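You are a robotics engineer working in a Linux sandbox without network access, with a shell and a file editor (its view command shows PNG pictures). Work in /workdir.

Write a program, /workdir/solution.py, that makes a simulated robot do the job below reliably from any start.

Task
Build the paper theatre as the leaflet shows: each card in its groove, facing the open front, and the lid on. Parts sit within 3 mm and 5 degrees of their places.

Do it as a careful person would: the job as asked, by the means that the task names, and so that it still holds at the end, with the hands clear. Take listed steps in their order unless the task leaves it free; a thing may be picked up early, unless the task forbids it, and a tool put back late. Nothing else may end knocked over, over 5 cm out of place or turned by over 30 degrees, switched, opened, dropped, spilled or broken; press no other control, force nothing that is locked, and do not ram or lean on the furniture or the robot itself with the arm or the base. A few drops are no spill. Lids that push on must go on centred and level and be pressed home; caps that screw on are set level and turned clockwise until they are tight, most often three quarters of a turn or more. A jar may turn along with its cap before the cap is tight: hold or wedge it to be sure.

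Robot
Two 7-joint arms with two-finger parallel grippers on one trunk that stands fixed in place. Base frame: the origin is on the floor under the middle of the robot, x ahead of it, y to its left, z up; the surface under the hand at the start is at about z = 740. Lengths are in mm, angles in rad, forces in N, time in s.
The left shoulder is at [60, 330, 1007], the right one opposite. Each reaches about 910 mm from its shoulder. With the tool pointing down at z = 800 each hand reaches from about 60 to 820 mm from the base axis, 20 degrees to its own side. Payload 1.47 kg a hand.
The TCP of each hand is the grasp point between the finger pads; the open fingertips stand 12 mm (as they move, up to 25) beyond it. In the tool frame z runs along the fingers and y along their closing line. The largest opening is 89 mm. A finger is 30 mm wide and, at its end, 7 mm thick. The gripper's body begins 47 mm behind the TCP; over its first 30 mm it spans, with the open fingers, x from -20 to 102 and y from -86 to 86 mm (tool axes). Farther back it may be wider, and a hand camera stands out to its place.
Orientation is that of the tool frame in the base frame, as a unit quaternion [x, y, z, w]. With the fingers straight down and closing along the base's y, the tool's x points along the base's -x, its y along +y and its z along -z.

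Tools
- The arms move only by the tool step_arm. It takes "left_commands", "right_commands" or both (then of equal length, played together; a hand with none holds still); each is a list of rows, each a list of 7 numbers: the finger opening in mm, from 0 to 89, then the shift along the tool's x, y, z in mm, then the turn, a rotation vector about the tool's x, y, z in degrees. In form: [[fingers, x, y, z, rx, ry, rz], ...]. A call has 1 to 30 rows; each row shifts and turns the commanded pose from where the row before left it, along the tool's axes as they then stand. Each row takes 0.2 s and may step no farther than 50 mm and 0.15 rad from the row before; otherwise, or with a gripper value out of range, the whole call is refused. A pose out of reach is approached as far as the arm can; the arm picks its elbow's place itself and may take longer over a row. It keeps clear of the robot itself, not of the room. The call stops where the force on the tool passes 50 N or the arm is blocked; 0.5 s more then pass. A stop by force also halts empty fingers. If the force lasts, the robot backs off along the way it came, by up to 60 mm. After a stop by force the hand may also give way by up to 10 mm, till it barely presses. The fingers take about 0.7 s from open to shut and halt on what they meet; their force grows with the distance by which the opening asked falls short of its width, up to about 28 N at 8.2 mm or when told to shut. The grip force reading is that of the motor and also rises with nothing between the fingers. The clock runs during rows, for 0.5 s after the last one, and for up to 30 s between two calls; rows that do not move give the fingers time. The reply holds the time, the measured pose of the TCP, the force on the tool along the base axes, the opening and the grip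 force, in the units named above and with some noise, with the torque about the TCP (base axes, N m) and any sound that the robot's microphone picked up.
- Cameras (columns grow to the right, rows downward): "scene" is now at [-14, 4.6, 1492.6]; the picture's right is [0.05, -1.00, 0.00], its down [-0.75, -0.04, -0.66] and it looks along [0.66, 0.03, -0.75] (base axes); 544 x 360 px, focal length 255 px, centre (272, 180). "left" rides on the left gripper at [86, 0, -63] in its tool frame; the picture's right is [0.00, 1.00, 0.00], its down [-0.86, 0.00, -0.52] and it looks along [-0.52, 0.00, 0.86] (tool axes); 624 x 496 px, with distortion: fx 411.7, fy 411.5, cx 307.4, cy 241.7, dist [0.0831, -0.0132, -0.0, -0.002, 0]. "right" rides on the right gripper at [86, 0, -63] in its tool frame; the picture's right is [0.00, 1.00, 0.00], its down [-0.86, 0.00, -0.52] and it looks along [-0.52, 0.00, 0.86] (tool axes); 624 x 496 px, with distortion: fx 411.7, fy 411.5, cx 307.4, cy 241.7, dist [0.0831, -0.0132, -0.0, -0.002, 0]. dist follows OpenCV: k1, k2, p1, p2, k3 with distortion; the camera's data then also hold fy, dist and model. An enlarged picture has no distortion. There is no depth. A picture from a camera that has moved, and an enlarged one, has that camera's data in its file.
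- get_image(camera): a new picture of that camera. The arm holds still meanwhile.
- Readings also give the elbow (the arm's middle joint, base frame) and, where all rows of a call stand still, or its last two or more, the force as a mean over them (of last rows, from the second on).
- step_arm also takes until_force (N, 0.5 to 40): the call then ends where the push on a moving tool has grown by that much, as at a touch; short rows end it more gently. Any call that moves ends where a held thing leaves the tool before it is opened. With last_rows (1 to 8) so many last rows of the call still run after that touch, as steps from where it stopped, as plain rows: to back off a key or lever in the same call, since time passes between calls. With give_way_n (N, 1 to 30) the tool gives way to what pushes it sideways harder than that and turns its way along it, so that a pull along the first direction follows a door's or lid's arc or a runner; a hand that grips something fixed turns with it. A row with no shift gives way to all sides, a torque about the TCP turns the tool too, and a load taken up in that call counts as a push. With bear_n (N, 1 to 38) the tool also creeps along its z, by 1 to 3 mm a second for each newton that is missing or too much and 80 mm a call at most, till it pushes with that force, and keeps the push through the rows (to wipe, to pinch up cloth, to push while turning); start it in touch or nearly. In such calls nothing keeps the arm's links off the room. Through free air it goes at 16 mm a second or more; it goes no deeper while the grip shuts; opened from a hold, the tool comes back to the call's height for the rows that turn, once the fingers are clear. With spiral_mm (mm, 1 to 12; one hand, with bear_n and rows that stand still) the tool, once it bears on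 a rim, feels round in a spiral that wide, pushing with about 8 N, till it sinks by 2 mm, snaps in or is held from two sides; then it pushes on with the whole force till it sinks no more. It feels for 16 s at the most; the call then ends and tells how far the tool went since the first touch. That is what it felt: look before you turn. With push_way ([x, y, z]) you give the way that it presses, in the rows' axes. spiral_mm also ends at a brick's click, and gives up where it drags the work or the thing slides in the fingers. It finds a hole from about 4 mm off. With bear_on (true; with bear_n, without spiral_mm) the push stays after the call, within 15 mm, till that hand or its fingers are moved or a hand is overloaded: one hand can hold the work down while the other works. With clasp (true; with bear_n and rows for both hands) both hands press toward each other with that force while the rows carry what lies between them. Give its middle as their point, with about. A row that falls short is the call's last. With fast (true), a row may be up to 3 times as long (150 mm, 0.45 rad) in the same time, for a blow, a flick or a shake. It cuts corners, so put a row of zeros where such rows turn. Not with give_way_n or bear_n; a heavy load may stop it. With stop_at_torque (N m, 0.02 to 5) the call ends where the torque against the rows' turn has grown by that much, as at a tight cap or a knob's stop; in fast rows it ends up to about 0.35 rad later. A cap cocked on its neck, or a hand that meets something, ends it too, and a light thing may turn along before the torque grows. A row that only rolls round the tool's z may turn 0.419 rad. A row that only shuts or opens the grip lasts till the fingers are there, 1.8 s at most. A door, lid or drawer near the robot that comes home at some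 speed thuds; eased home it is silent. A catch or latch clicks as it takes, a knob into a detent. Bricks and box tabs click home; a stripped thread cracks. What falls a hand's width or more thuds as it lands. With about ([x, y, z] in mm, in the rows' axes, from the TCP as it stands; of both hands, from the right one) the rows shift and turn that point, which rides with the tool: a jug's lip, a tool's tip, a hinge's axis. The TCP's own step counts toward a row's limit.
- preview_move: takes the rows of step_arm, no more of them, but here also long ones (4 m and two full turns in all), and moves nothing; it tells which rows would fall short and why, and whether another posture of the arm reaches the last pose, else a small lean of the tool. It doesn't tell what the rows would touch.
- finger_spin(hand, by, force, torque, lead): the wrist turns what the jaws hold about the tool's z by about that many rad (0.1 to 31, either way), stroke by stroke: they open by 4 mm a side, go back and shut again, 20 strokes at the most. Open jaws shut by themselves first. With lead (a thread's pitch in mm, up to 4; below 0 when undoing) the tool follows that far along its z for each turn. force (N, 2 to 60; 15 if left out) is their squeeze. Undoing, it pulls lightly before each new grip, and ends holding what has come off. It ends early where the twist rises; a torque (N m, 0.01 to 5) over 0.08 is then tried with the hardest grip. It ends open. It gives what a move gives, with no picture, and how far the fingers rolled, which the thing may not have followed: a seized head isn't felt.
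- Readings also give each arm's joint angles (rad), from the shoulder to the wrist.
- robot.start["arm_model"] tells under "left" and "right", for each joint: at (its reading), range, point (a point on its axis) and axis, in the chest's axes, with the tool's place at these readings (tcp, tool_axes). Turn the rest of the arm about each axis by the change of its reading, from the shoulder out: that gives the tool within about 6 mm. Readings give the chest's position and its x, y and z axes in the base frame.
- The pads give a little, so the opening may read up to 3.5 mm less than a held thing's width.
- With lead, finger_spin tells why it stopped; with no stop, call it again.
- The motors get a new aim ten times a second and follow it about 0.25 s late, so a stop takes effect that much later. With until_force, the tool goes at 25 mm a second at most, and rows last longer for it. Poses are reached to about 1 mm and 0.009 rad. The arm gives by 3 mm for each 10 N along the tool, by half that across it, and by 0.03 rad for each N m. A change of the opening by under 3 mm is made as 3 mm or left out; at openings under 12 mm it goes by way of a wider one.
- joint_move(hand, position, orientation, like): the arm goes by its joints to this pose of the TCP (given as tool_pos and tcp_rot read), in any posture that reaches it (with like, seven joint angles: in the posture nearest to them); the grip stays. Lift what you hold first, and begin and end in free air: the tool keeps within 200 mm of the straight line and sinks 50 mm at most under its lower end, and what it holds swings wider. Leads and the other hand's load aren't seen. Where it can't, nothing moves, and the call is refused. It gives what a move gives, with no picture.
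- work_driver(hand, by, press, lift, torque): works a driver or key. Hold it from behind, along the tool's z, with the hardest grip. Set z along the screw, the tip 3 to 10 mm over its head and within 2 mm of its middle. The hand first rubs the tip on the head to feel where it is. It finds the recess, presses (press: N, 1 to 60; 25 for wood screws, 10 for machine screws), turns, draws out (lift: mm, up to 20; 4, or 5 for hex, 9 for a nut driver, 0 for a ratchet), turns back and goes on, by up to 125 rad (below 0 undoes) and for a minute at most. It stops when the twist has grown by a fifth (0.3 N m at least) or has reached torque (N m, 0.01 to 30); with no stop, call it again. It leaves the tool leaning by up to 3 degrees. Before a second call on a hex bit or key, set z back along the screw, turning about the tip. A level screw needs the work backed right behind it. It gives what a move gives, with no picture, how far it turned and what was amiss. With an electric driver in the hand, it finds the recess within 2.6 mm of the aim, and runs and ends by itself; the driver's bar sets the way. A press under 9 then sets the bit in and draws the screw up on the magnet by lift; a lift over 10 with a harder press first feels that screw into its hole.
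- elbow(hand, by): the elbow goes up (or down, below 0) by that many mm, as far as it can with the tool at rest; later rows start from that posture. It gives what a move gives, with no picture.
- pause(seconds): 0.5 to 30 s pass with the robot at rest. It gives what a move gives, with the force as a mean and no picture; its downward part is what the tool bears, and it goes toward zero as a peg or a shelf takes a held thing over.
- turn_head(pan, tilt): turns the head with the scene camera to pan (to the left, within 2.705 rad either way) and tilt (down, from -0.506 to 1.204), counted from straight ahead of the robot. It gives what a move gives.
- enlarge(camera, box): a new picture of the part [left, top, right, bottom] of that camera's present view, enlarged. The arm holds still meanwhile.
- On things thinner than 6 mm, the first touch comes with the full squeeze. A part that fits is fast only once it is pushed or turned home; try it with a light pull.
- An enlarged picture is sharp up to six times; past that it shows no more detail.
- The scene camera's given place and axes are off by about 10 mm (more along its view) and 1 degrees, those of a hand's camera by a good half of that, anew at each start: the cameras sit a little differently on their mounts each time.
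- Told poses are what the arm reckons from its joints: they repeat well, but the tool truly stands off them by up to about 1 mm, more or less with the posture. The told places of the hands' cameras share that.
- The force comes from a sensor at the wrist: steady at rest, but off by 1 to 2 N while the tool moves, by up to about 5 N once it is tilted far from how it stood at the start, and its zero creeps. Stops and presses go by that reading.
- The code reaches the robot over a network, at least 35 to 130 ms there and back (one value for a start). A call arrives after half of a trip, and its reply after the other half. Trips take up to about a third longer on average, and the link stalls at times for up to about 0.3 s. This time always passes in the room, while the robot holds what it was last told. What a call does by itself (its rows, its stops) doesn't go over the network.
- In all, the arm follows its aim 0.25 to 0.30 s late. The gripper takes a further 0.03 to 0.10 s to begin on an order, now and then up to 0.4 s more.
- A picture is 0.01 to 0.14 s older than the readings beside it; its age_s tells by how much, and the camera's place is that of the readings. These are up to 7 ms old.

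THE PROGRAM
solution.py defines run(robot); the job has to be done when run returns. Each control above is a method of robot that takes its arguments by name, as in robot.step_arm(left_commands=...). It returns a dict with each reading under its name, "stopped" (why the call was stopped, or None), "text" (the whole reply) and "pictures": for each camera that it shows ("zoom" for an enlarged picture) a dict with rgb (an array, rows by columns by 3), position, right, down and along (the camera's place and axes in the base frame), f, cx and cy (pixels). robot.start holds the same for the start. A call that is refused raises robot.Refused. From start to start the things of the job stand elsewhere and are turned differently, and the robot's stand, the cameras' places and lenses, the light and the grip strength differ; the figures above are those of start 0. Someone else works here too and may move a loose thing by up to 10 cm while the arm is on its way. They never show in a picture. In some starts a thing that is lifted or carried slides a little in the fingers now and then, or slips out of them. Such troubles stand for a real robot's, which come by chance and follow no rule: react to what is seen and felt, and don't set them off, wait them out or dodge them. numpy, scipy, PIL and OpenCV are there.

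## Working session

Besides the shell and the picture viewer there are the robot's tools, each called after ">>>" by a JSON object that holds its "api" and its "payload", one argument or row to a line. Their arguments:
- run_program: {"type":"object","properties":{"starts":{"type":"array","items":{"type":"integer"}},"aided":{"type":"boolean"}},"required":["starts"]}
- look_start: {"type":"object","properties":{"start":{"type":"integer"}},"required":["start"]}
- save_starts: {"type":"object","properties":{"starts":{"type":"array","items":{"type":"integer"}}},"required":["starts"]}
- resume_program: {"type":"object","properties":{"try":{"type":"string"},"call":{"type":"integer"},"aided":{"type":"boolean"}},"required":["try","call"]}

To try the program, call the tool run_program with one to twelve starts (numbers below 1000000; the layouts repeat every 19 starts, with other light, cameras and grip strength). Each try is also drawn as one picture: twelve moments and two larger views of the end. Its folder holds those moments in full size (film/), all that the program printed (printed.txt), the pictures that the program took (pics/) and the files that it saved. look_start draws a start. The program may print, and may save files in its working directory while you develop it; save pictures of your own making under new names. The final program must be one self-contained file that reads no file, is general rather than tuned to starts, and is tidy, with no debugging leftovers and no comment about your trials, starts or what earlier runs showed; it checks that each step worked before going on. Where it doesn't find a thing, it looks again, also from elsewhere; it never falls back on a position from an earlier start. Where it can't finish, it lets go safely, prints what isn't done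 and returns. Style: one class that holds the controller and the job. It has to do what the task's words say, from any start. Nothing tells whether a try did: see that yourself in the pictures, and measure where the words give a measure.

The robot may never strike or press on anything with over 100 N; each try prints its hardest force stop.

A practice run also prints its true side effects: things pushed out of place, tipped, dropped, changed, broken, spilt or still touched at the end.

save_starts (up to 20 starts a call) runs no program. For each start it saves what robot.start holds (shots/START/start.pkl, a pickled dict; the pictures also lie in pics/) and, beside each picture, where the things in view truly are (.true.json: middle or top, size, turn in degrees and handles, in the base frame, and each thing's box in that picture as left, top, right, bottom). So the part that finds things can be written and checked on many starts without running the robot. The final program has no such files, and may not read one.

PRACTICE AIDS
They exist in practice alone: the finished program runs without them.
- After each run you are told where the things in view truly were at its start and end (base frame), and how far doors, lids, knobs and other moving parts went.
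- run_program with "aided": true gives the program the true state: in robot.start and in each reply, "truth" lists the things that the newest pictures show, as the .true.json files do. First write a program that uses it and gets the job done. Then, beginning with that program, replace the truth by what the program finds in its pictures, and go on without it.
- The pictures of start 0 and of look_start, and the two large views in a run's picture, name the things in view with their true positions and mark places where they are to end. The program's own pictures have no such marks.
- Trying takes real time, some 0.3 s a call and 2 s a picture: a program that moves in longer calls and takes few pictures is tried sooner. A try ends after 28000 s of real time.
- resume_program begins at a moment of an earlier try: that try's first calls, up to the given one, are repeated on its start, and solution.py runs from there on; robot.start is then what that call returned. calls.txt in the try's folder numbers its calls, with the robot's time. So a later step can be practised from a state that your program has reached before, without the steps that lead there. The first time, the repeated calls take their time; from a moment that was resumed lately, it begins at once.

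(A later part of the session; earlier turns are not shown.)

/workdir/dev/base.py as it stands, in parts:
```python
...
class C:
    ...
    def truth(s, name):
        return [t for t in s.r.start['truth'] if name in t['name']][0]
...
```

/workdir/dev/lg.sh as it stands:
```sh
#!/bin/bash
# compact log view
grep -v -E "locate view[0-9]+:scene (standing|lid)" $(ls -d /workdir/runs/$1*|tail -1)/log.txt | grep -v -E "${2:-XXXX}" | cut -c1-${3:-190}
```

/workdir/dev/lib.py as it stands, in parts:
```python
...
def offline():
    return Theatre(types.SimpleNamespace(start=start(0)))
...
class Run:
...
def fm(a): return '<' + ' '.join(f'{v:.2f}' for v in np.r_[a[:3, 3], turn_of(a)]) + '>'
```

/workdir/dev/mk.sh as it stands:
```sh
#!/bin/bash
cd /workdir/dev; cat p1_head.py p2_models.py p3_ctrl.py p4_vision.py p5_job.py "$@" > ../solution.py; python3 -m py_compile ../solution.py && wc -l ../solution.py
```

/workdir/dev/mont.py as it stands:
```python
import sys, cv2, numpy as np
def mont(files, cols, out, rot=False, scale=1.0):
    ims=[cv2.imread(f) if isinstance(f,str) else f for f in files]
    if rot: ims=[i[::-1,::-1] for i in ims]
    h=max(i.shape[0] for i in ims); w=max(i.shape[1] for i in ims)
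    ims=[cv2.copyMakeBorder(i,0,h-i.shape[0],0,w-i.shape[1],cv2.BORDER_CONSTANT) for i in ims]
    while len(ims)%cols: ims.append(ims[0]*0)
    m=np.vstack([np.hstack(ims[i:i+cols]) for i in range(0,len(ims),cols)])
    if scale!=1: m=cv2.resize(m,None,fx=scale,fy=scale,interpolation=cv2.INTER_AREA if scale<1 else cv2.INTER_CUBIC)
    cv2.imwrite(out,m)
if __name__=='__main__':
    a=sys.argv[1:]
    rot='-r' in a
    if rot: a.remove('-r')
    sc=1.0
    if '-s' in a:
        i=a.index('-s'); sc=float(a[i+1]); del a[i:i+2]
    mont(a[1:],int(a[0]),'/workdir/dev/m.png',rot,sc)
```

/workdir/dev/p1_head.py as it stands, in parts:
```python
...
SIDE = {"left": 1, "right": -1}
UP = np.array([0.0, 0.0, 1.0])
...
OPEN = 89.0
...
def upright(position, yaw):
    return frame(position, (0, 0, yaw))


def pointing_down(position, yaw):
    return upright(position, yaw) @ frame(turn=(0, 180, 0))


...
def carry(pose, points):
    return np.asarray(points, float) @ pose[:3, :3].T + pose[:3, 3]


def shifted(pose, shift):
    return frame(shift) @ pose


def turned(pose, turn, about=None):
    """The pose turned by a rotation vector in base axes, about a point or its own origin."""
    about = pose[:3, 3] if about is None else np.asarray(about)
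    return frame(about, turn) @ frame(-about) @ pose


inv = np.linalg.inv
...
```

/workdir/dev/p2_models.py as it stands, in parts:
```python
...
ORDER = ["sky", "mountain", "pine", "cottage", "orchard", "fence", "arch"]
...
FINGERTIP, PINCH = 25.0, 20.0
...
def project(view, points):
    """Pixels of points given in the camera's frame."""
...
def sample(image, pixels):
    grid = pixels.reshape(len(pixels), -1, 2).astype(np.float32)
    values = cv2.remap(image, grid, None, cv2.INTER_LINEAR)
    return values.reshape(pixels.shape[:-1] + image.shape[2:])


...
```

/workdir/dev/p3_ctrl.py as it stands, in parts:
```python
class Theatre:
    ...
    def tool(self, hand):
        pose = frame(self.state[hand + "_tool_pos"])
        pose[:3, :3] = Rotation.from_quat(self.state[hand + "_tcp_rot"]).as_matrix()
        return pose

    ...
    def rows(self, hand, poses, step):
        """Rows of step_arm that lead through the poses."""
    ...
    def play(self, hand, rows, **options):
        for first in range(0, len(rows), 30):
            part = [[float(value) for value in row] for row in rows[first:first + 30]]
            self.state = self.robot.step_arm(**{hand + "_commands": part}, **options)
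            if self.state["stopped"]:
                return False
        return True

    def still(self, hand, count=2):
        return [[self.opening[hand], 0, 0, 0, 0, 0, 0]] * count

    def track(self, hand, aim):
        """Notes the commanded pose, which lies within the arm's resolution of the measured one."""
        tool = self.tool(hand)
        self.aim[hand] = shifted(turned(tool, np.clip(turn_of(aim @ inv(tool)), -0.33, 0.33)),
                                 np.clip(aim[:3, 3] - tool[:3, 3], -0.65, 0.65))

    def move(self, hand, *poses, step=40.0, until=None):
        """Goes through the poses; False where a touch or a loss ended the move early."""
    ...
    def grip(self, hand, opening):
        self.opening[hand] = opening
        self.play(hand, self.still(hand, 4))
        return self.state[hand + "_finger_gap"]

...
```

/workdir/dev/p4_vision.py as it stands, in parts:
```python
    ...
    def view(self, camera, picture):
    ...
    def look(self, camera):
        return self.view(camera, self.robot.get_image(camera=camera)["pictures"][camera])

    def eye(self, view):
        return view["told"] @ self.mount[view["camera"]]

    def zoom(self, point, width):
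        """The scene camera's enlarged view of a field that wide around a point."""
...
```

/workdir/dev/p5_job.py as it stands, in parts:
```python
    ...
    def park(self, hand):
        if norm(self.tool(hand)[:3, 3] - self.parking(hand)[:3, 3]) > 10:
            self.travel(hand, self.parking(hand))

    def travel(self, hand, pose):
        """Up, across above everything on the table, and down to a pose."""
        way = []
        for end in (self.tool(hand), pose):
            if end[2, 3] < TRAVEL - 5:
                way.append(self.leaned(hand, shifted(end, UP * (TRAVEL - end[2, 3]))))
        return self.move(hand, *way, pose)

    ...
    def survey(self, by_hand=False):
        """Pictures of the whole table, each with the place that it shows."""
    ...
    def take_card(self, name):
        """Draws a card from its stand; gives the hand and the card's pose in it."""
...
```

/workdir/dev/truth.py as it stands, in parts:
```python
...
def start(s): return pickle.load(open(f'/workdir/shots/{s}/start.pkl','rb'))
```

```bash
cd /workdir/dev; cat > lay.py <<'E'
from lib import *
ims=[]
for s in range(19):
    tr=truth(s); sc=0.28
    im=np.full((int(900*sc),int(1300*sc),3),255,np.uint8)
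    def P(p): return np.round(np.c_[(650-p[:,1])*sc,(1000-p[:,0])*sc]).astype(np.int32)
    # table edge from the scene picture
    t=offline(); st=start(s); t.state=st; v=t.view('scene',st['pictures']['scene'])
    g=np.stack(np.meshgrid(1000-np.arange(im.shape[0])/sc,650-np.arange(im.shape[1])/sc,[740.],indexing='ij'),-1)[:,:,0]
    im=sample(v['image'],project(v,carry(inv(v['told']),g)))[:,:,::-1].astype(np.uint8).copy()
    for n,th in tr.items():
        p=upright(th['centre'],th['yaw']); a,b=np.array(th['size'][:2])/2
        c=carry(p,[(-a,-b,0),(a,-b,0),(a,b,0),(-a,b,0)])
        cv2.polylines(im,[P(c)],True,(0,0,255) if 'board' not in n else (255,0,0),1)
    cv2.putText(im,str(s),(5,20),0,0.7,(0,255,0),2)
    cv2.rectangle(im,tuple(P(np.array([[394,98]]))[0]),tuple(P(np.array([[506,-38]]))[0]),(0,255,0),1)
    ims.append(im)
ims.append(ims[0]*0)
cv2.imwrite('/workdir/dev/lay.png',np.vstack([np.hstack(ims[i*4:i*4+4]) for i in range(5)]))
E
python3 lay.py
```

```text
(no output)
```

View /workdir/dev/lay.png

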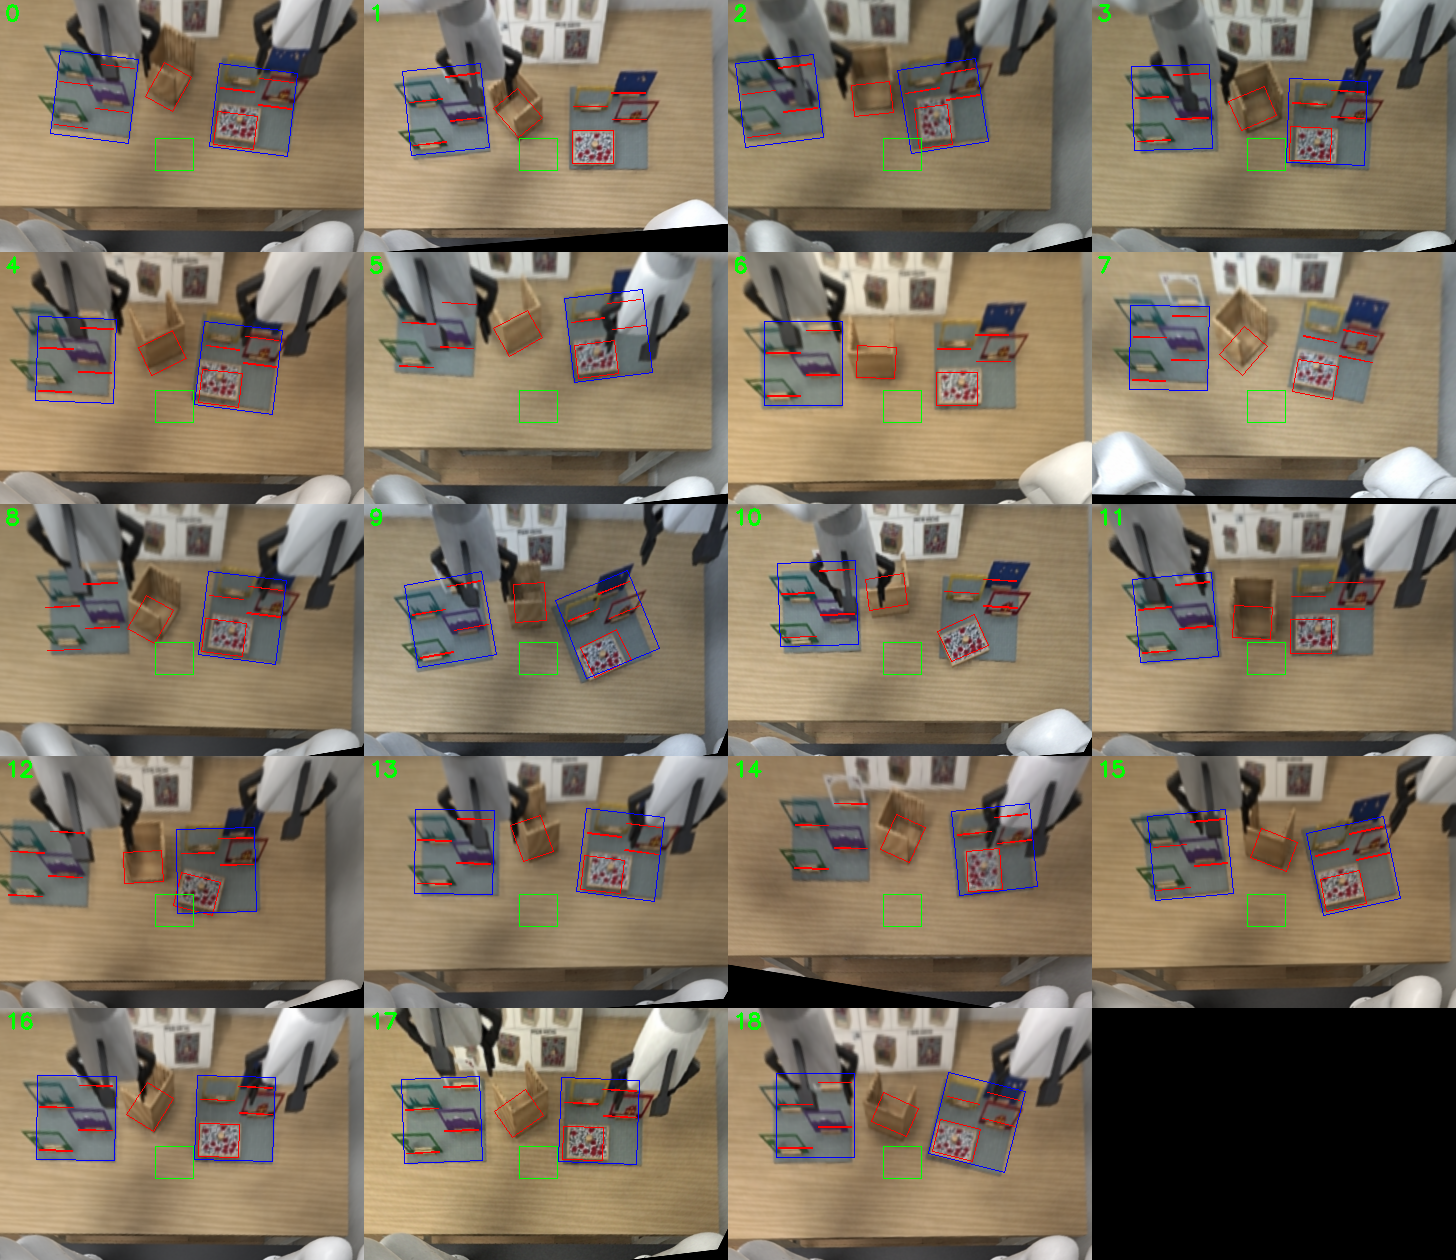

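```bash
cd /workdir/dev; grep -E "calibrate_head|grip .* 0.00" ../runs/014_start101/log.txt; python3 - <<'E'
import pickle
L=pickle.load(open('/workdir/runs/014_start101/views.pkl','rb'))
for i,l in enumerate(L[:32]): print(i,l['hand'],l['st']['t'],end=' | ')
print(L[0]['st'].keys())
E
sed -n 44,56p ../runs/014_start101/calls.txt; ls; cat mont.py
```

```text
35.8 #19 calibrate_head -> True
47.2 #23 grip left 0.00 -> 6.10
108.2 #47 calibrate_head -> True
119.2 #55 grip right 0.00 -> 1.50
153.3 #73 grip left 0.00 -> 1.10
186.0 #91 grip left 0.00 -> 1.10
220.4 #109 grip right 0.00 -> 1.10
254.1 #127 grip left 0.00 -> 1.10
289.2 #145 grip right 0.00 -> 1.10
323.8 #163 grip left 0.00 -> 1.50
361.9 #181 grip right 0.00 -> 21.70
0 scene 8.2 | 1 scene 8.2 | 2 scene 8.2 | 3 scene 8.2 | 4 left 17.5 | 5 left 21.3 | 6 left 25.1 | 7 left 29.0 | 8 scene 35.8 | 9 scene 35.8 | 10 left 66.3 | 11 left 70.3 | 12 left 74.3 | 13 left 78.1 | 14 right 89.3 | 15 right 93.3 | 16 right 97.2 | 17 right 101.1 | 18 scene 108.2 | 19 scene 108.2 | 20 scene 108.2 | 21 scene 108.2 | 22 right 113.0 | 23 scene 125.3 | 24 right 125.3 | 25 scene 127.5 | 26 right 127.5 | 27 scene 143.6 | 28 left 147.3 | 29 scene 158.8 | 30 left 158.8 | 31 scene 160.9 | dict_keys(['stopped', 't', 'left_tool_pos', 'left_tcp_rot', 'left_wrist_force', 'left_torque', 'left_finger_gap', 'left_gripper_force', 'left_joint angles', 'left_elbow', 'right_tool_pos', 'right_tcp_rot', 'right_wrist_force', 'right_torque', 'right_finger_gap', 'right_gripper_force', 'right_joint angles', 'right_elbow', 'chest position', 'chest axes', 'head pan, tilt'])
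44 101.1 s step_arm
45 101.2 s get_image
46 108.2 s step_arm
47 108.3 s enlarge
48 108.6 s enlarge
49 108.7 s enlarge
50 108.8 s enlarge
51 113.0 s step_arm
52 113.1 s get_image
53 114.7 s step_arm
54 117.3 s step_arm
55 119.2 s step_arm
56 121.4 s step_arm
backup_v1.py
base.py
col.py
data.py
debug.py
dims.py
e2.py
e3.py
e4.py
e5.py
e6.py
e7.py
lay.png
lay.py
lg.sh
lib.py
m.png
m2.png
mk.sh
mont.py
p1_head.py
p2_models.py
p3_ctrl.py
p4_vision.py
p5_job.py
plot.py
t1.py
t2.py
t3.py
t4.py
t5.py
t6.py
truth.py
vis0.py
import sys, cv2, numpy as np
def mont(files, cols, out, rot=False, scale=1.0):
    ims=[cv2.imread(f) if isinstance(f,str) else f for f in files]
    if rot: ims=[i[::-1,::-1] for i in ims]
    h=max(i.shape[0] for i in ims); w=max(i.shape[1] for i in ims)
    ims=[cv2.copyMakeBorder(i,0,h-i.shape[0],0,w-i.shape[1],cv2.BORDER_CONSTANT) for i in ims]
    while len(ims)%cols: ims.append(ims[0]*0)
    m=np.vstack([np.hstack(ims[i:i+cols]) for i in range(0,len(ims),cols)])
    if scale!=1: m=cv2.resize(m,None,fx=scale,fy=scale,interpolation=cv2.INTER_AREA if scale<1 else cv2.INTER_CUBIC)
    cv2.imwrite(out,m)
if __name__=='__main__':
    a=sys.argv[1:]
    rot='-r' in a
    if rot: a.remove('-r')
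    sc=1.0
    if '-s' in a:
        i=a.index('-s'); sc=float(a[i+1]); del a[i:i+2]
    mont(a[1:],int(a[0]),'/workdir/dev/m.png',rot,sc)
```

```bash
cd /workdir/dev; cat > h.py <<'E'

import glob
def resumed(robot, name, index):
    d = sorted(glob.glob(f'/workdir/runs/{name}*'))[-1]
    l = pickle.load(open(d + '/views.pkl', 'rb'))[index]
    st = dict(robot.start)
    if 'arm_model' not in st: st['arm_model'] = pickle.load(open('/workdir/shots/0/start.pkl', 'rb'))['arm_model']
    robot.start = st
    t = Theatre(robot); t.mount = dict(l['mount']); t.place = dict(l['place'])
    t.opening = {h: (0.0 if st[h + '_finger_gap'] < 4 else round(st[h + '_finger_gap'])) for h in SIDE}
    t.overview = t.look('scene')
    return t
def true(t, name):
    for th in t.state.get('truth', []) or []:
        if name in th['name']: return {k: th[k] for k in ('centre', 'yaw', 'tilt', 'foot_top_z') if k in th}
E
cat > x1.py <<'E'

def _run(robot):
    t = resumed(robot, '014_start101', 22)
    t.survey()
    spots = [(330, -420), (330, 450), (330, 280), (330, -250), (330, 150), (330, -100), (600, 30)]
    for name, spot in zip(ORDER, spots):
        hand, held = t.take_card(name)
        for yaw in (-90, 90):
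            t.travel(hand, upright((480, 60 * SIDE[hand], 930), yaw) @ inv(held))
            v = t.zoom((480, 60 * SIDE[hand], 930), 200); t.note('shown', name, yaw, v)
        t.travel(hand, upright((*spot, 890), -90) @ inv(held))
        t.grip(hand, 30.0)
        t.travel(hand, pointing_down((spot[0], spot[1], 960), 180)); t.note('lies', name, t.look(hand))
        t.park(hand)
    t.zoom((400, 0, 740), 1000)
E
./mk.sh debug.py h.py x1.py
```

```text
985 ../solution.py
```

>>> {"api": "resume_program", "payload": {
  "try": "014_start101",
  "call": 47
}}

```text
start 101: the program ran to its end; ended at 368 s after 110 calls; force stops 0; side effects: none; picture: runs/015_start101/film.png
truly, at the start (base frame, mm): theatre case middle [608.0, 122.0, 791.0], turned 88.0 degrees; sky card middle [705.0, -291.0, 791.0], turned -90.0 degrees; mountain card middle [563.0, 312.0, 791.0], turned -90.0 degrees; pine card middle [642.0, 453.0, 791.0], turned -90.0 degrees; cottage card middle [610.0, -296.0, 791.0], turned -90.0 degrees; orchard card middle [487.0, 452.0, 791.0], turned -90.0 degrees; fence card middle [656.0, -156.0, 791.0], turned -90.0 degrees; arch card middle [721.0, 313.0, 791.0], turned -90.0 degrees; theatre lid middle [512.0, -166.0, 763.0], turned -90.0 degrees; paper theatre parts board middle [592.0, -221.0, 749.0], turned -90.0 degrees; paper theatre parts board middle [604.0, 382.0, 749.0], turned -90.0 degrees
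truly, at the end (base frame, mm): theatre case middle [450.0, 31.0, 791.0], turned -90.0 degrees; sky card middle [283.0, -421.0, 741.0], turned -90.0 degrees; mountain card middle [282.0, 451.0, 741.0], turned -90.0 degrees; pine card middle [378.0, 281.0, 741.0], turned -90.0 degrees; cottage card middle [377.0, -250.0, 741.0], turned -90.0 degrees; orchard card middle [281.0, 151.0, 741.0], turned -89.0 degrees; fence card middle [281.0, -100.0, 741.0], turned -90.0 degrees; arch card middle [647.0, 24.0, 741.0], turned -90.0 degrees; theatre lid middle [511.0, -166.0, 763.0], turned -90.0 degrees; paper theatre parts board middle [604.0, 382.0, 749.0], turned -90.0 degrees; paper theatre parts board middle [591.0, -221.0, 749.0], turned -90.0 degrees
```

```bash
cd /workdir/dev; grep -E "shown|lies|real|SOUND|STOP" ../runs/015_start101/log.txt | cut -c1-100 | tr '\n' ';'; python3 - <<'E'
from lib import *
import re
R=Run('015_start101'); L=open(R.dir+'/log.txt').read()
ims=[]
for n in ORDER:
    ids=[int(x) for x in re.findall(rf'(?:shown|lies) {n} [-\d]* ?view(\d+)',L)]
    row=[]
    for i in ids:
        im=R(i)['rgb'][:,:,::-1]
        row.append(cv2.resize(im,(int(im.shape[1]*230/im.shape[0]),230),interpolation=cv2.INTER_AREA))
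    ims.append(np.hstack(row))
mont(ims[:4],1,'m.png'); mont(ims[4:],1,'m2.png')
E
```

```text
125.3 #12 shown sky -90 view5:scene;131.1 #14 shown sky 90 view6:scene;142.8 #18 lies sky view7:right;162.1 #27 shown mountain -90 view9:scene;167.9 #29 shown mountain 90 view10:scene;179.6 #33 lies mountain view11:left;198.8 #42 shown pine -90 view13:scene;204.6 #44 shown pine 90 view14:scene;216.0 #48 lies pine view15:left;235.4 #57 shown cottage -90 view17:scene;241.2 #59 shown cottage 90 view18:scene;252.7 #63 lies cottage view19:right;272.2 #72 shown orchard -90 view21:scene;278.0 #74 shown orchard 90 view22:scene;289.4 #78 lies orchard view23:left;309.1 #87 shown fence -90 view25:scene;314.9 #89 shown fence 90 view26:scene;326.4 #93 lies fence view27:right;346.6 #102 shown arch -90 view29:scene;352.3 #104 shown arch 90 view30:scene;363.8 #108 lies arch view31:left;real 205;
```

View /workdir/dev/m.png

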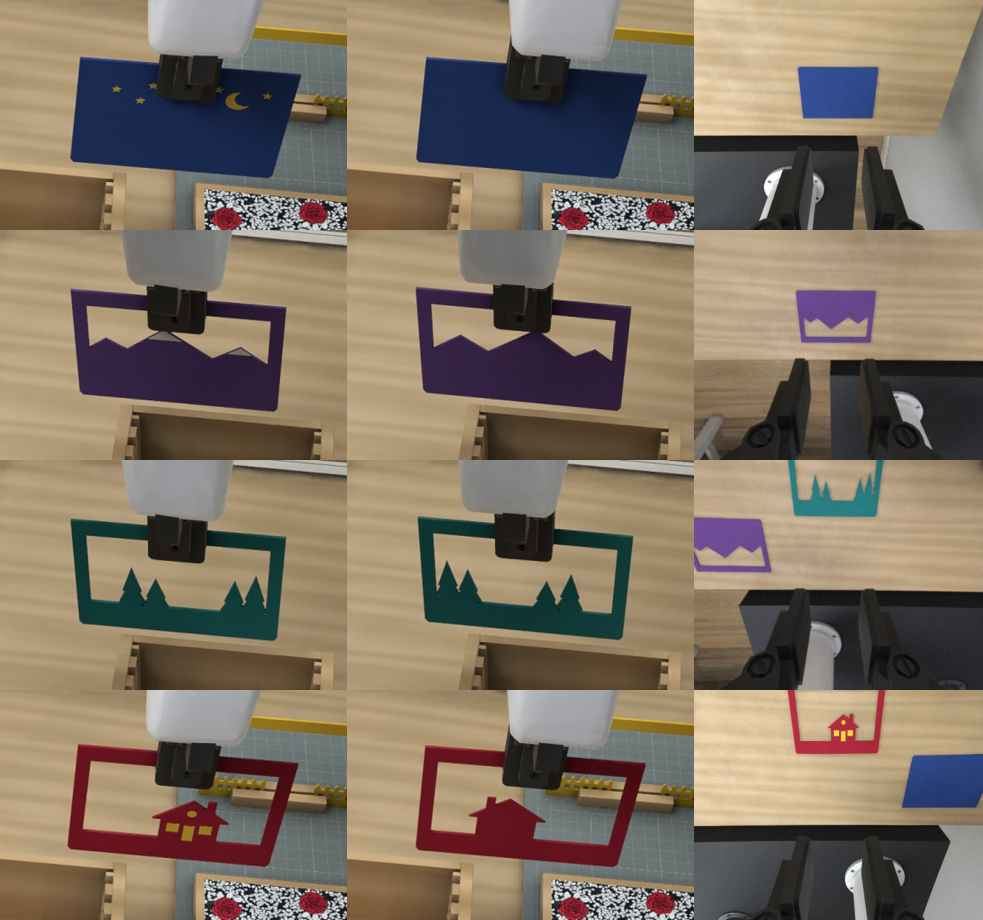

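View /workdir/dev/m2.png

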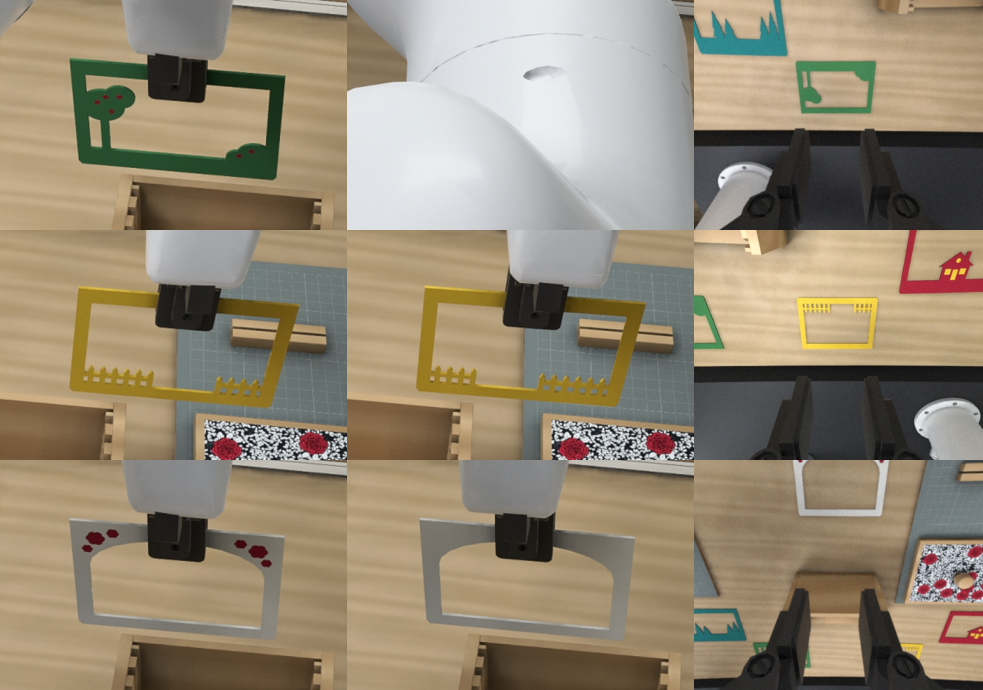

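```bash
cd /workdir/dev; python3 - <<'E'
from lib import *
R=Run('015_start101')
mont([R(i)['rgb'][:,:,::-1] for i in (7,11,23,27)],2,'m.png')
for i in (7,11,23,27): print(fm(R(i)['told']))
st=start(0); print(st['arm_model']['left'])
E
```

```text
<416.20 -420.20 1023.80 110.01 -109.27 -30.43>
<420.30 448.80 1018.90 109.59 -110.05 -30.91>
<420.00 149.90 1018.00 109.93 -109.75 -30.66>
<414.00 -100.70 1023.80 109.83 -109.71 -30.27>
{'at': [0.91735, -0.18134, -0.40719, 2.01306, -0.07295, 1.29573, -2.60455], 'range': [[-3.05433, 3.05433], [-2.02458, 2.05949], [-3.05433, 3.05433], [-0.05236, 3.15905], [-3.05433, 3.05433], [-1.65806, 3.10669], [-3.05433, 3.05433]], 'point': [[60.0, 330.0, 0.0], [60.0, 330.0, 0.0], [27.9, 371.9, 288.2], [73.2, 346.9, 296.9], [377.5, 172.7, 278.3], [377.5, 172.7, 278.3], [442.8, 133.8, 181.3]], 'axis': [[0.0, 0.0, -1.0], [0.794, 0.6079, 0.0], [0.1096, -0.1431, -0.9836], [0.4923, 0.8675, -0.0714], [-0.8273, 0.4919, 0.2714], [0.5108, 0.8597, -0.0012], [0.0004, 0.0011, 1.0]], 'slides': [False, False, False, False, False, False, False], 'tcp': [442.8, 133.6, 31.5], 'tool_axes': [[-1.0, -0.0009, 0.0004], [-0.0009, 1.0, -0.0011], [-0.0004, -0.0011, -1.0]]}
```

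View /workdir/dev/m.png

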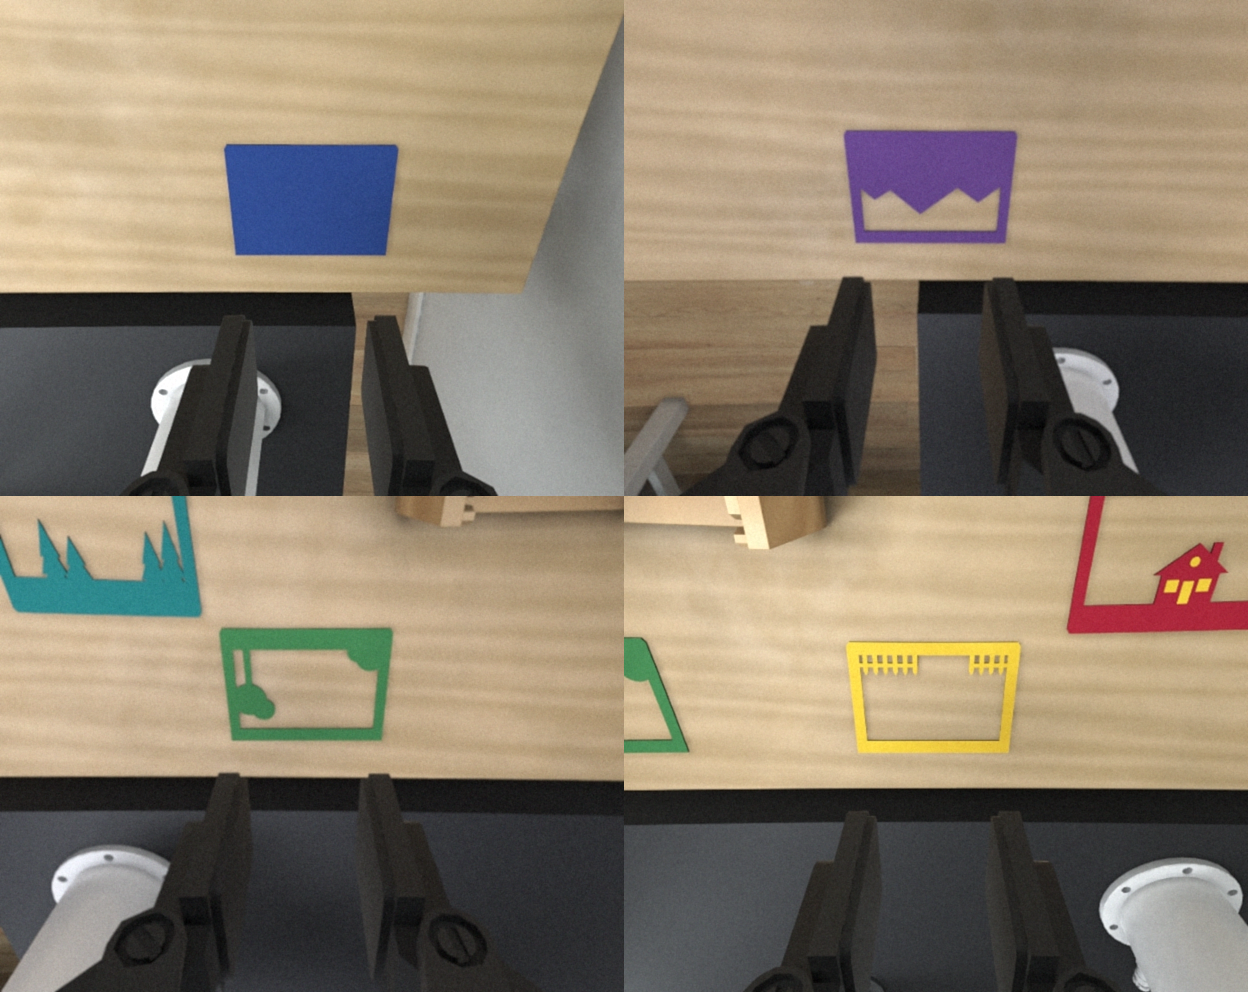

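```bash
cd /workdir/dev; python3 - <<'E'
from lib import *
R=Run('015_start101')
def bp(i,u,v,z):
    w=R(i); e=R.t.eye(w)
    K=np.array([[w['focal'][0],0,w['centre'][0]],[0,w['focal'][1],w['centre'][1]],[0,0,1]])
    p=cv2.undistortPoints(np.array([[[u,v]]],float),K,np.array(w['dist'],float))[0,0]
    d=e[:3,:3]@np.r_[p,1]; return np.round(e[:3,3]+d*(z-e[2,3])/d[2])
for z in (740,720,700):
    print(z,'table edge',bp(7,100,292,740),bp(7,524,292,740),'plat corner',bp(7,356,326,z),bp(11,918-624,314,z),'edge',bp(23,300,812-496,z),'flange',bp(7,216,360,z),bp(7,152,405,z),bp(7,281,405,z),bp(23,108,846-496,z),bp(27,1186-624,859-496,z))
E
```

```text
740 table edge [ 198. -247.  740.] [ 201. -601.  740.] plat corner [ 160. -464.  740.] [160. 461. 740.] edge [159. 155. 740.] flange [ 117. -334.  740.] [  55. -264.  740.] [  53. -394.  740.] [118. 334. 740.] [ 118. -334.  740.]
720 table edge [ 198. -247.  740.] [ 201. -601.  740.] plat corner [ 142. -467.  720.] [142. 462. 720.] edge [141. 156. 720.] flange [  96. -328.  720.] [  29. -253.  720.] [  27. -392.  720.] [ 97. 347. 720.] [  96. -351.  720.]
700 table edge [ 198. -247.  740.] [ 201. -601.  740.] plat corner [ 124. -470.  700.] [125. 463. 700.] edge [124. 156. 700.] flange [  74. -322.  700.] [   3. -242.  700.] [   1. -390.  700.] [ 77. 360. 700.] [  75. -368.  700.]
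```

```bash
cd /workdir/dev; tail -2 ../runs/015_start101/calls.txt; cat > x2.py <<'E'

def _run(robot):
    t = resumed(robot, '014_start101', 22)
    h = 'left'
    def touch(x, y, yaw, op):
        t.opening[h] = op
        tip = FINGERTIP - 12 * (op / OPEN) ** 2
        t.travel(h, pointing_down((x, y, 740 + tip + 12), yaw))
        t.move(h, pointing_down((x, y, 740 + tip - 6), yaw), step=1.5, until=3)
        t.note('touch', op, t.tool(h), t.state[h + '_wrist_force'])
        t.play(h, t.still(h, 10), bear_n=4)
        t.note('bear', op, t.tool(h), t.state[h + '_wrist_force'], t.state['text'][:200])
    def up():
        t.track(h, t.tool(h)); t.move(h, shifted(t.tool(h), UP * 40))
    touch(647, 24, 90, 0.0)
    for op in (20, 30, 38, 44, 48, 52, 56, 60):
        t.opening[h] = op
        t.play(h, t.still(h, 6), bear_n=3)
        t.note('open', op, t.tool(h), t.state[h + '_wrist_force'], t.state[h + '_finger_gap'], t.state[h + '_gripper_force'])
    up(); t.zoom((647, 24, 760), 300); t.look(h); t.note(true(t, 'arch'))
    t.play(h, t.still(h, 1)); t.move(h, shifted(t.tool(h), UP * -37), step=5, until=3); t.grip(h, 20.0); up()
    touch(300, 451, 180, 0.0)
    t.track(h, t.tool(h))
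    t.play(h, t.rows(h, [shifted(t.tool(h), (0, 100, 0))], 10) + t.still(h), bear_n=4)
    t.note('dragged', t.tool(h), t.state[h + '_wrist_force'], t.state['text'][:200])
    up(); t.look(h); t.note(true(t, 'mountain'))
    touch(378 - 35, 281, 180, 70.0)
    t.track(h, t.tool(h))
    c = (378, 281, 740)
    t.play(h, t.rows(h, [turned(t.tool(h), (0, 0, -a), c) for a in range(5, 91, 5)], 10) + t.still(h), bear_n=4)
    t.note('turned', t.tool(h), t.state[h + '_wrist_force'], t.state['text'][:200])
    up(); t.look(h); t.note(true(t, 'pine'))
    t.park(h); t.zoom((400, 300, 740), 1000)
    t.state = robot.turn_head(pan=0.9, tilt=1.0); t.look('scene')
    t.state = robot.turn_head(pan=-0.9, tilt=1.0); t.look('scene')
E
./mk.sh debug.py h.py x2.py
```

```text
156 367.6 s step_arm
157 367.7 s enlarge
1005 ../solution.py
```

>>> {"api": "resume_program", "payload": {
  "try": "015_start101",
  "call": 157,
  "aided": true
}}

```text
start 101: the program ran to its end; ended at 371 s after 2 calls; force stops 0; side effects: none; picture: runs/016_start101/film.png
truly, at the start (base frame, mm): theatre case middle [608.0, 122.0, 791.0], turned 88.0 degrees; sky card middle [705.0, -291.0, 791.0], turned -90.0 degrees; mountain card middle [563.0, 312.0, 791.0], turned -90.0 degrees; pine card middle [642.0, 453.0, 791.0], turned -90.0 degrees; cottage card middle [610.0, -296.0, 791.0], turned -90.0 degrees; orchard card middle [487.0, 452.0, 791.0], turned -90.0 degrees; fence card middle [656.0, -156.0, 791.0], turned -90.0 degrees; arch card middle [721.0, 313.0, 791.0], turned -90.0 degrees; theatre lid middle [512.0, -166.0, 763.0], turned -90.0 degrees; paper theatre parts board middle [592.0, -221.0, 749.0], turned -90.0 degrees; paper theatre parts board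 middle [604.0, 382.0, 749.0], turned -90.0 degrees
truly, at the end (base frame, mm): theatre case middle [450.0, 31.0, 791.0], turned -90.0 degrees; sky card middle [283.0, -421.0, 741.0], turned -90.0 degrees; mountain card middle [282.0, 451.0, 741.0], turned -90.0 degrees; pine card middle [378.0, 281.0, 741.0], turned -90.0 degrees; cottage card middle [377.0, -250.0, 741.0], turned -90.0 degrees; orchard card middle [281.0, 151.0, 741.0], turned -89.0 degrees; fence card middle [281.0, -100.0, 741.0], turned -90.0 degrees; arch card middle [647.0, 24.0, 741.0], turned -90.0 degrees; theatre lid middle [511.0, -166.0, 763.0], turned -90.0 degrees; paper theatre leaflet middle [871.0, 86.0, 873.0], turned -91.0 degrees; paper theatre parts board middle [591.0, -221.0, 749.0], turned -90.0 degrees; paper theatre parts board middle [604.0, 382.0, 749.0], turned -90.0 degrees
RuntimeError: the left arm fell short of its aim
```

```bash
cd /workdir/dev; ./lg.sh 016 XXX 330; python3 - <<'E'
from lib import *
R=Run('016')
mont([R(i)['rgb'][:,:,::-1] for i in range(1,len(R.log))],3,'m.png',scale=0.7)
E
```

```text
Traceback (most recent call last):
  File "solution.py", line 951, in run
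    try: _run(_Robot(robot))
         ~~~~^^^^^^^^^^^^^^^
  File "solution.py", line 985, in _run
    touch(647, 24, 90, 0.0)
    ~~~~~^^^^^^^^^^^^^^^^^^
  File "solution.py", line 978, in touch
    t.travel(h, pointing_down((x, y, 740 + tip + 12), yaw))
    ~~~~~~~~^^^^^^^^^^^^^^^^^^^^^^^^^^^^^^^^^^^^^^^^^^^^^^^
  File "solution.py", line 575, in travel
    return self.move(hand, *way, pose)
           ~~~~~~~~~^^^^^^^^^^^^^^^^^^
  File "solution.py", line 377, in move
    raise RuntimeError(f"the {hand} arm fell short of its aim")
RuntimeError: the left arm fell short of its aim
real 3Traceback (most recent call last):
  File "<stdin>", line 3, in <module>
  File "/workdir/dev/mont.py", line 5, in mont
    h=max(i.shape[0] for i in ims); w=max(i.shape[1] for i in ims)
ValueError: max() iterable argument is empty
```

View /workdir/dev/m.png

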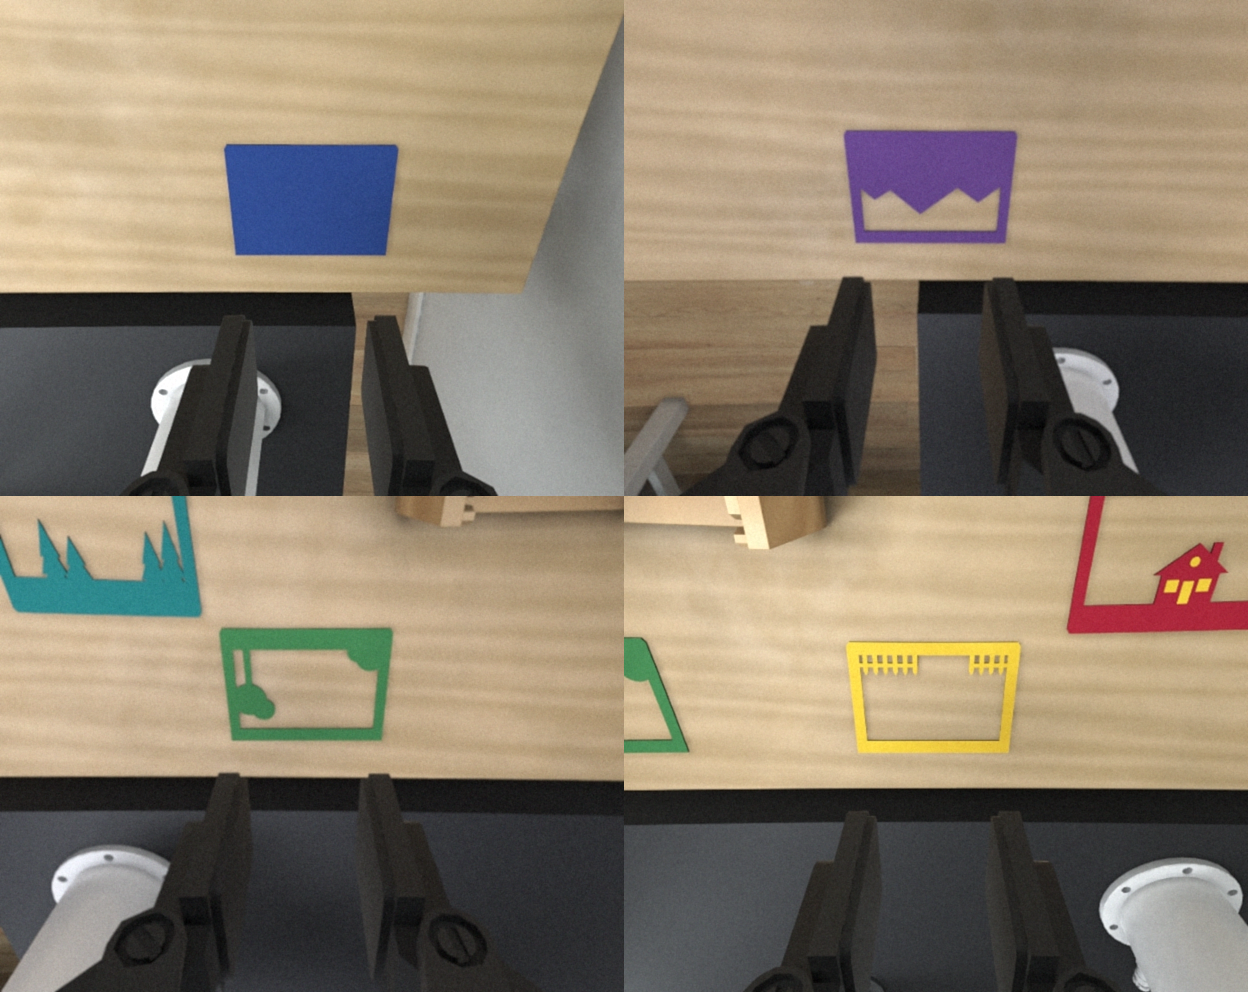

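```bash
cd /workdir/dev; python3 - <<'E'
from lib import *
R=Run('015')
for i,l in enumerate(R.log):
    s=l['st']; print(i,s['t'],np.round(s['left_joint angles'],2),np.round(s['left_tool_pos']), np.round(s['right_joint angles'],2))
E
cat ../runs/016*/calls.txt | tail -3
```

```text
0 108.3 [ 0.12  0.12 -0.5   1.73  0.06  1.31 -1.95] [ 540.  500. 1030.] [ 0.14  0.12 -0.51  1.73  0.06  1.31 -1.95]
1 108.3 [ 0.12  0.12 -0.5   1.73  0.06  1.31 -1.95] [ 540.  500. 1030.] [ 0.14  0.12 -0.51  1.73  0.06  1.31 -1.95]
2 108.3 [ 0.12  0.12 -0.5   1.73  0.06  1.31 -1.95] [ 540.  500. 1030.] [ 0.14  0.12 -0.51  1.73  0.06  1.31 -1.95]
3 108.3 [ 0.12  0.12 -0.5   1.73  0.06  1.31 -1.95] [ 540.  500. 1030.] [ 0.14  0.12 -0.51  1.73  0.06  1.31 -1.95]
4 113.4 [ 0.12  0.12 -0.5   1.73  0.06  1.31 -1.95] [ 540.  500. 1030.] [ 0.36  0.5  -0.34  1.54  0.18  1.13 -1.58]
5 125.3 [ 0.12  0.12 -0.5   1.73  0.06  1.31 -1.95] [ 540.  500. 1030.] [ 0.71  0.08 -0.14  1.91  0.01  1.15 -1.01]
6 131.1 [ 0.12  0.12 -0.5   1.73  0.06  1.31 -1.95] [ 540.  500. 1030.] [ 0.76  0.09 -0.2   1.9   0.02  1.15  2.12]
7 142.8 [ 0.12  0.12 -0.5   1.73  0.06  1.31 -1.95] [ 540.  500. 1030.] [ 0.38 -0.79 -0.58  2.61 -0.43  1.26  0.08]
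8 150.6 [ 0.34  0.01 -0.25  2.18  0.    0.94 -1.49] [515. 293. 915.] [ 1.61 -0.38 -1.74  1.72 -0.38  1.37 -1.64]
9 162.1 [ 0.55  0.09  0.03  1.91 -0.    1.15 -1.  ] [478.  60. 979.] [ 1.61 -0.38 -1.74  1.72 -0.38  1.37 -1.64]
10 167.9 [ 0.62  0.09 -0.05  1.9   0.    1.16  2.14] [479.  61. 979.] [ 1.61 -0.38 -1.74  1.72 -0.38  1.37 -1.64]
11 179.6 [ 0.33 -0.77 -0.62  2.58 -0.44  1.25 -0.01] [330. 450. 960.] [ 1.61 -0.38 -1.74  1.72 -0.38  1.37 -1.64]
12 186.9 [ 2.02 -0.57 -2.01  1.78 -0.57  1.16 -1.38] [595. 434. 917.] [ 1.61 -0.38 -1.74  1.72 -0.38  1.37 -1.64]
13 198.8 [ 2.49 -0.32 -1.78  1.89 -0.34  1.2  -0.75] [479.  60. 979.] [ 1.61 -0.38 -1.74  1.72 -0.38  1.37 -1.64]
14 204.6 [ 2.67 -0.19 -2.03  1.89 -0.19  1.17  2.28] [480.  60. 979.] [ 1.61 -0.38 -1.74  1.72 -0.38  1.37 -1.64]
15 216.0 [ 2.2   1.14 -2.32  2.6   0.73  1.53 -0.55] [330. 280. 960.] [ 1.61 -0.38 -1.74  1.72 -0.38  1.37 -1.64]
16 224.0 [ 1.88 -0.18 -2.14  1.74 -0.16  1.31 -1.8 ] [ 540.  500. 1031.] [ 2.13 -0.44 -1.89  1.97 -0.48  1.07 -1.13]
17 235.4 [ 1.88 -0.18 -2.14  1.74 -0.16  1.31 -1.8 ] [ 540.  500. 1031.] [ 2.49 -0.32 -1.79  1.89 -0.34  1.2  -0.75]
18 241.2 [ 1.88 -0.18 -2.14  1.74 -0.16  1.31 -1.8 ] [ 540.  500. 1031.] [ 2.69 -0.18 -2.05  1.9  -0.17  1.16  2.27]
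19 252.7 [ 1.88 -0.18 -2.14  1.74 -0.16  1.31 -1.8 ] [ 540.  500. 1031.] [ 2.25  1.15 -2.29  2.57  0.76  1.55 -0.47]
20 260.3 [ 1.9   0.33 -2.21  2.39  0.32  0.98 -2.08] [439. 432. 917.] [ 1.93 -0.16 -2.2   1.74 -0.13  1.31 -1.82]
21 272.2 [ 1.85  0.49 -1.5   1.88  0.51  1.26 -1.38] [479.  60. 979.] [ 1.93 -0.17 -2.2   1.74 -0.14  1.31 -1.81]
22 278.0 [ 1.77  1.08 -1.81  1.81  1.03  1.66  1.44] [479.  59. 980.] [ 1.93 -0.17 -2.2   1.74 -0.14  1.31 -1.81]
23 289.4 [ 2.42  1.09 -2.16  2.46  0.82  1.52 -0.17] [330. 150. 959.] [ 1.93 -0.17 -2.2   1.74 -0.14  1.31 -1.81]
24 298.2 [ 2.04 -0.14 -2.33  1.74 -0.11  1.31 -1.83] [ 540.  500. 1030.] [ 2.75 -0.59 -2.21  1.63 -0.52  1.18 -0.9 ]
25 309.1 [ 2.04 -0.14 -2.33  1.74 -0.11  1.31 -1.83] [ 540.  500. 1030.] [ 2.62 -0.21 -1.97  1.9  -0.21  1.17 -0.84]
26 314.9 [ 2.04 -0.14 -2.33  1.74 -0.11  1.31 -1.83] [ 540.  500. 1030.] [ 2.7  -0.18 -2.05  1.89 -0.18  1.17  2.27]
27 326.4 [ 2.04 -0.15 -2.33  1.74 -0.11  1.31 -1.83] [ 540.  500. 1030.] [ 2.46  1.02 -2.09  2.37  0.84  1.48 -0.03]
28 334.8 [ 2.67 -0.68 -2.38  1.41 -0.48  1.23 -1.21] [679. 293. 916.] [ 2.1  -0.14 -2.39  1.74 -0.09  1.31 -1.84]
29 346.6 [ 2.67 -0.19 -2.03  1.9  -0.18  1.17 -0.87] [480.  60. 979.] [ 2.1  -0.14 -2.39  1.74 -0.09  1.31 -1.84]
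30 352.3 [ 2.69 -0.18 -2.04  1.9  -0.18  1.17  2.28] [480.  60. 980.] [ 2.1  -0.14 -2.39  1.74 -0.09  1.31 -1.84]
31 363.8 [ 2.97 -0.8  -2.04  1.31 -0.71  1.44  0.88] [598.  29. 960.] [ 2.09 -0.14 -2.39  1.74 -0.09  1.31 -1.84]
32 367.6 [ 1.63 -0.9  -1.38  1.67 -0.88  1.65 -1.31] [ 540.  500. 1030.] [ 2.09 -0.14 -2.38  1.74 -0.1   1.31 -1.84]
157 367.7 s enlarge
158 367.8 s get_image
159 371.4 s step_arm
```

```bash
cd /workdir/dev; sed -i "s/^    h = 'left'$/    h = 'left'\n    for hh in SIDE: t.unfold(hh); t.note(hh, t.state[hh + '_joint angles'])/" x2.py; ./mk.sh debug.py h.py x2.py
```

```text
1006 ../solution.py
```

>>> {"api": "resume_program", "payload": {
  "try": "015_start101",
  "call": 157,
  "aided": true
}}

```text
start 101: the program ran to its end; ended at 453 s after 44 calls; force stops 0; side effects: none; picture: runs/017_start101/film.png
truly, at the start (base frame, mm): theatre case middle [608.0, 122.0, 791.0], turned 88.0 degrees; sky card middle [705.0, -291.0, 791.0], turned -90.0 degrees; mountain card middle [563.0, 312.0, 791.0], turned -90.0 degrees; pine card middle [642.0, 453.0, 791.0], turned -90.0 degrees; cottage card middle [610.0, -296.0, 791.0], turned -90.0 degrees; orchard card middle [487.0, 452.0, 791.0], turned -90.0 degrees; fence card middle [656.0, -156.0, 791.0], turned -90.0 degrees; arch card middle [721.0, 313.0, 791.0], turned -90.0 degrees; theatre lid middle [512.0, -166.0, 763.0], turned -90.0 degrees; paper theatre parts board middle [592.0, -221.0, 749.0], turned -90.0 degrees; paper theatre parts board middle [604.0, 382.0, 749.0], turned -90.0 degrees
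truly, at the end (base frame, mm): theatre case middle [450.0, 31.0, 791.0], turned -90.0 degrees; sky card middle [283.0, -421.0, 741.0], turned -90.0 degrees; mountain card middle [286.0, 486.0, 741.0], turned -91.0 degrees; pine card middle [377.0, 284.0, 741.0], turned -131.0 degrees; cottage card middle [377.0, -250.0, 741.0], turned -90.0 degrees; orchard card middle [281.0, 151.0, 741.0], turned -89.0 degrees; fence card middle [281.0, -100.0, 741.0], turned -90.0 degrees; arch card middle [648.0, 24.0, 741.0], turned -89.0 degrees; theatre lid middle [511.0, -166.0, 763.0], turned -90.0 degrees; paper theatre parts board middle [604.0, 382.0, 749.0], turned -90.0 degrees; paper theatre parts board middle [591.0, -221.0, 749.0], turned -90.0 degrees
```

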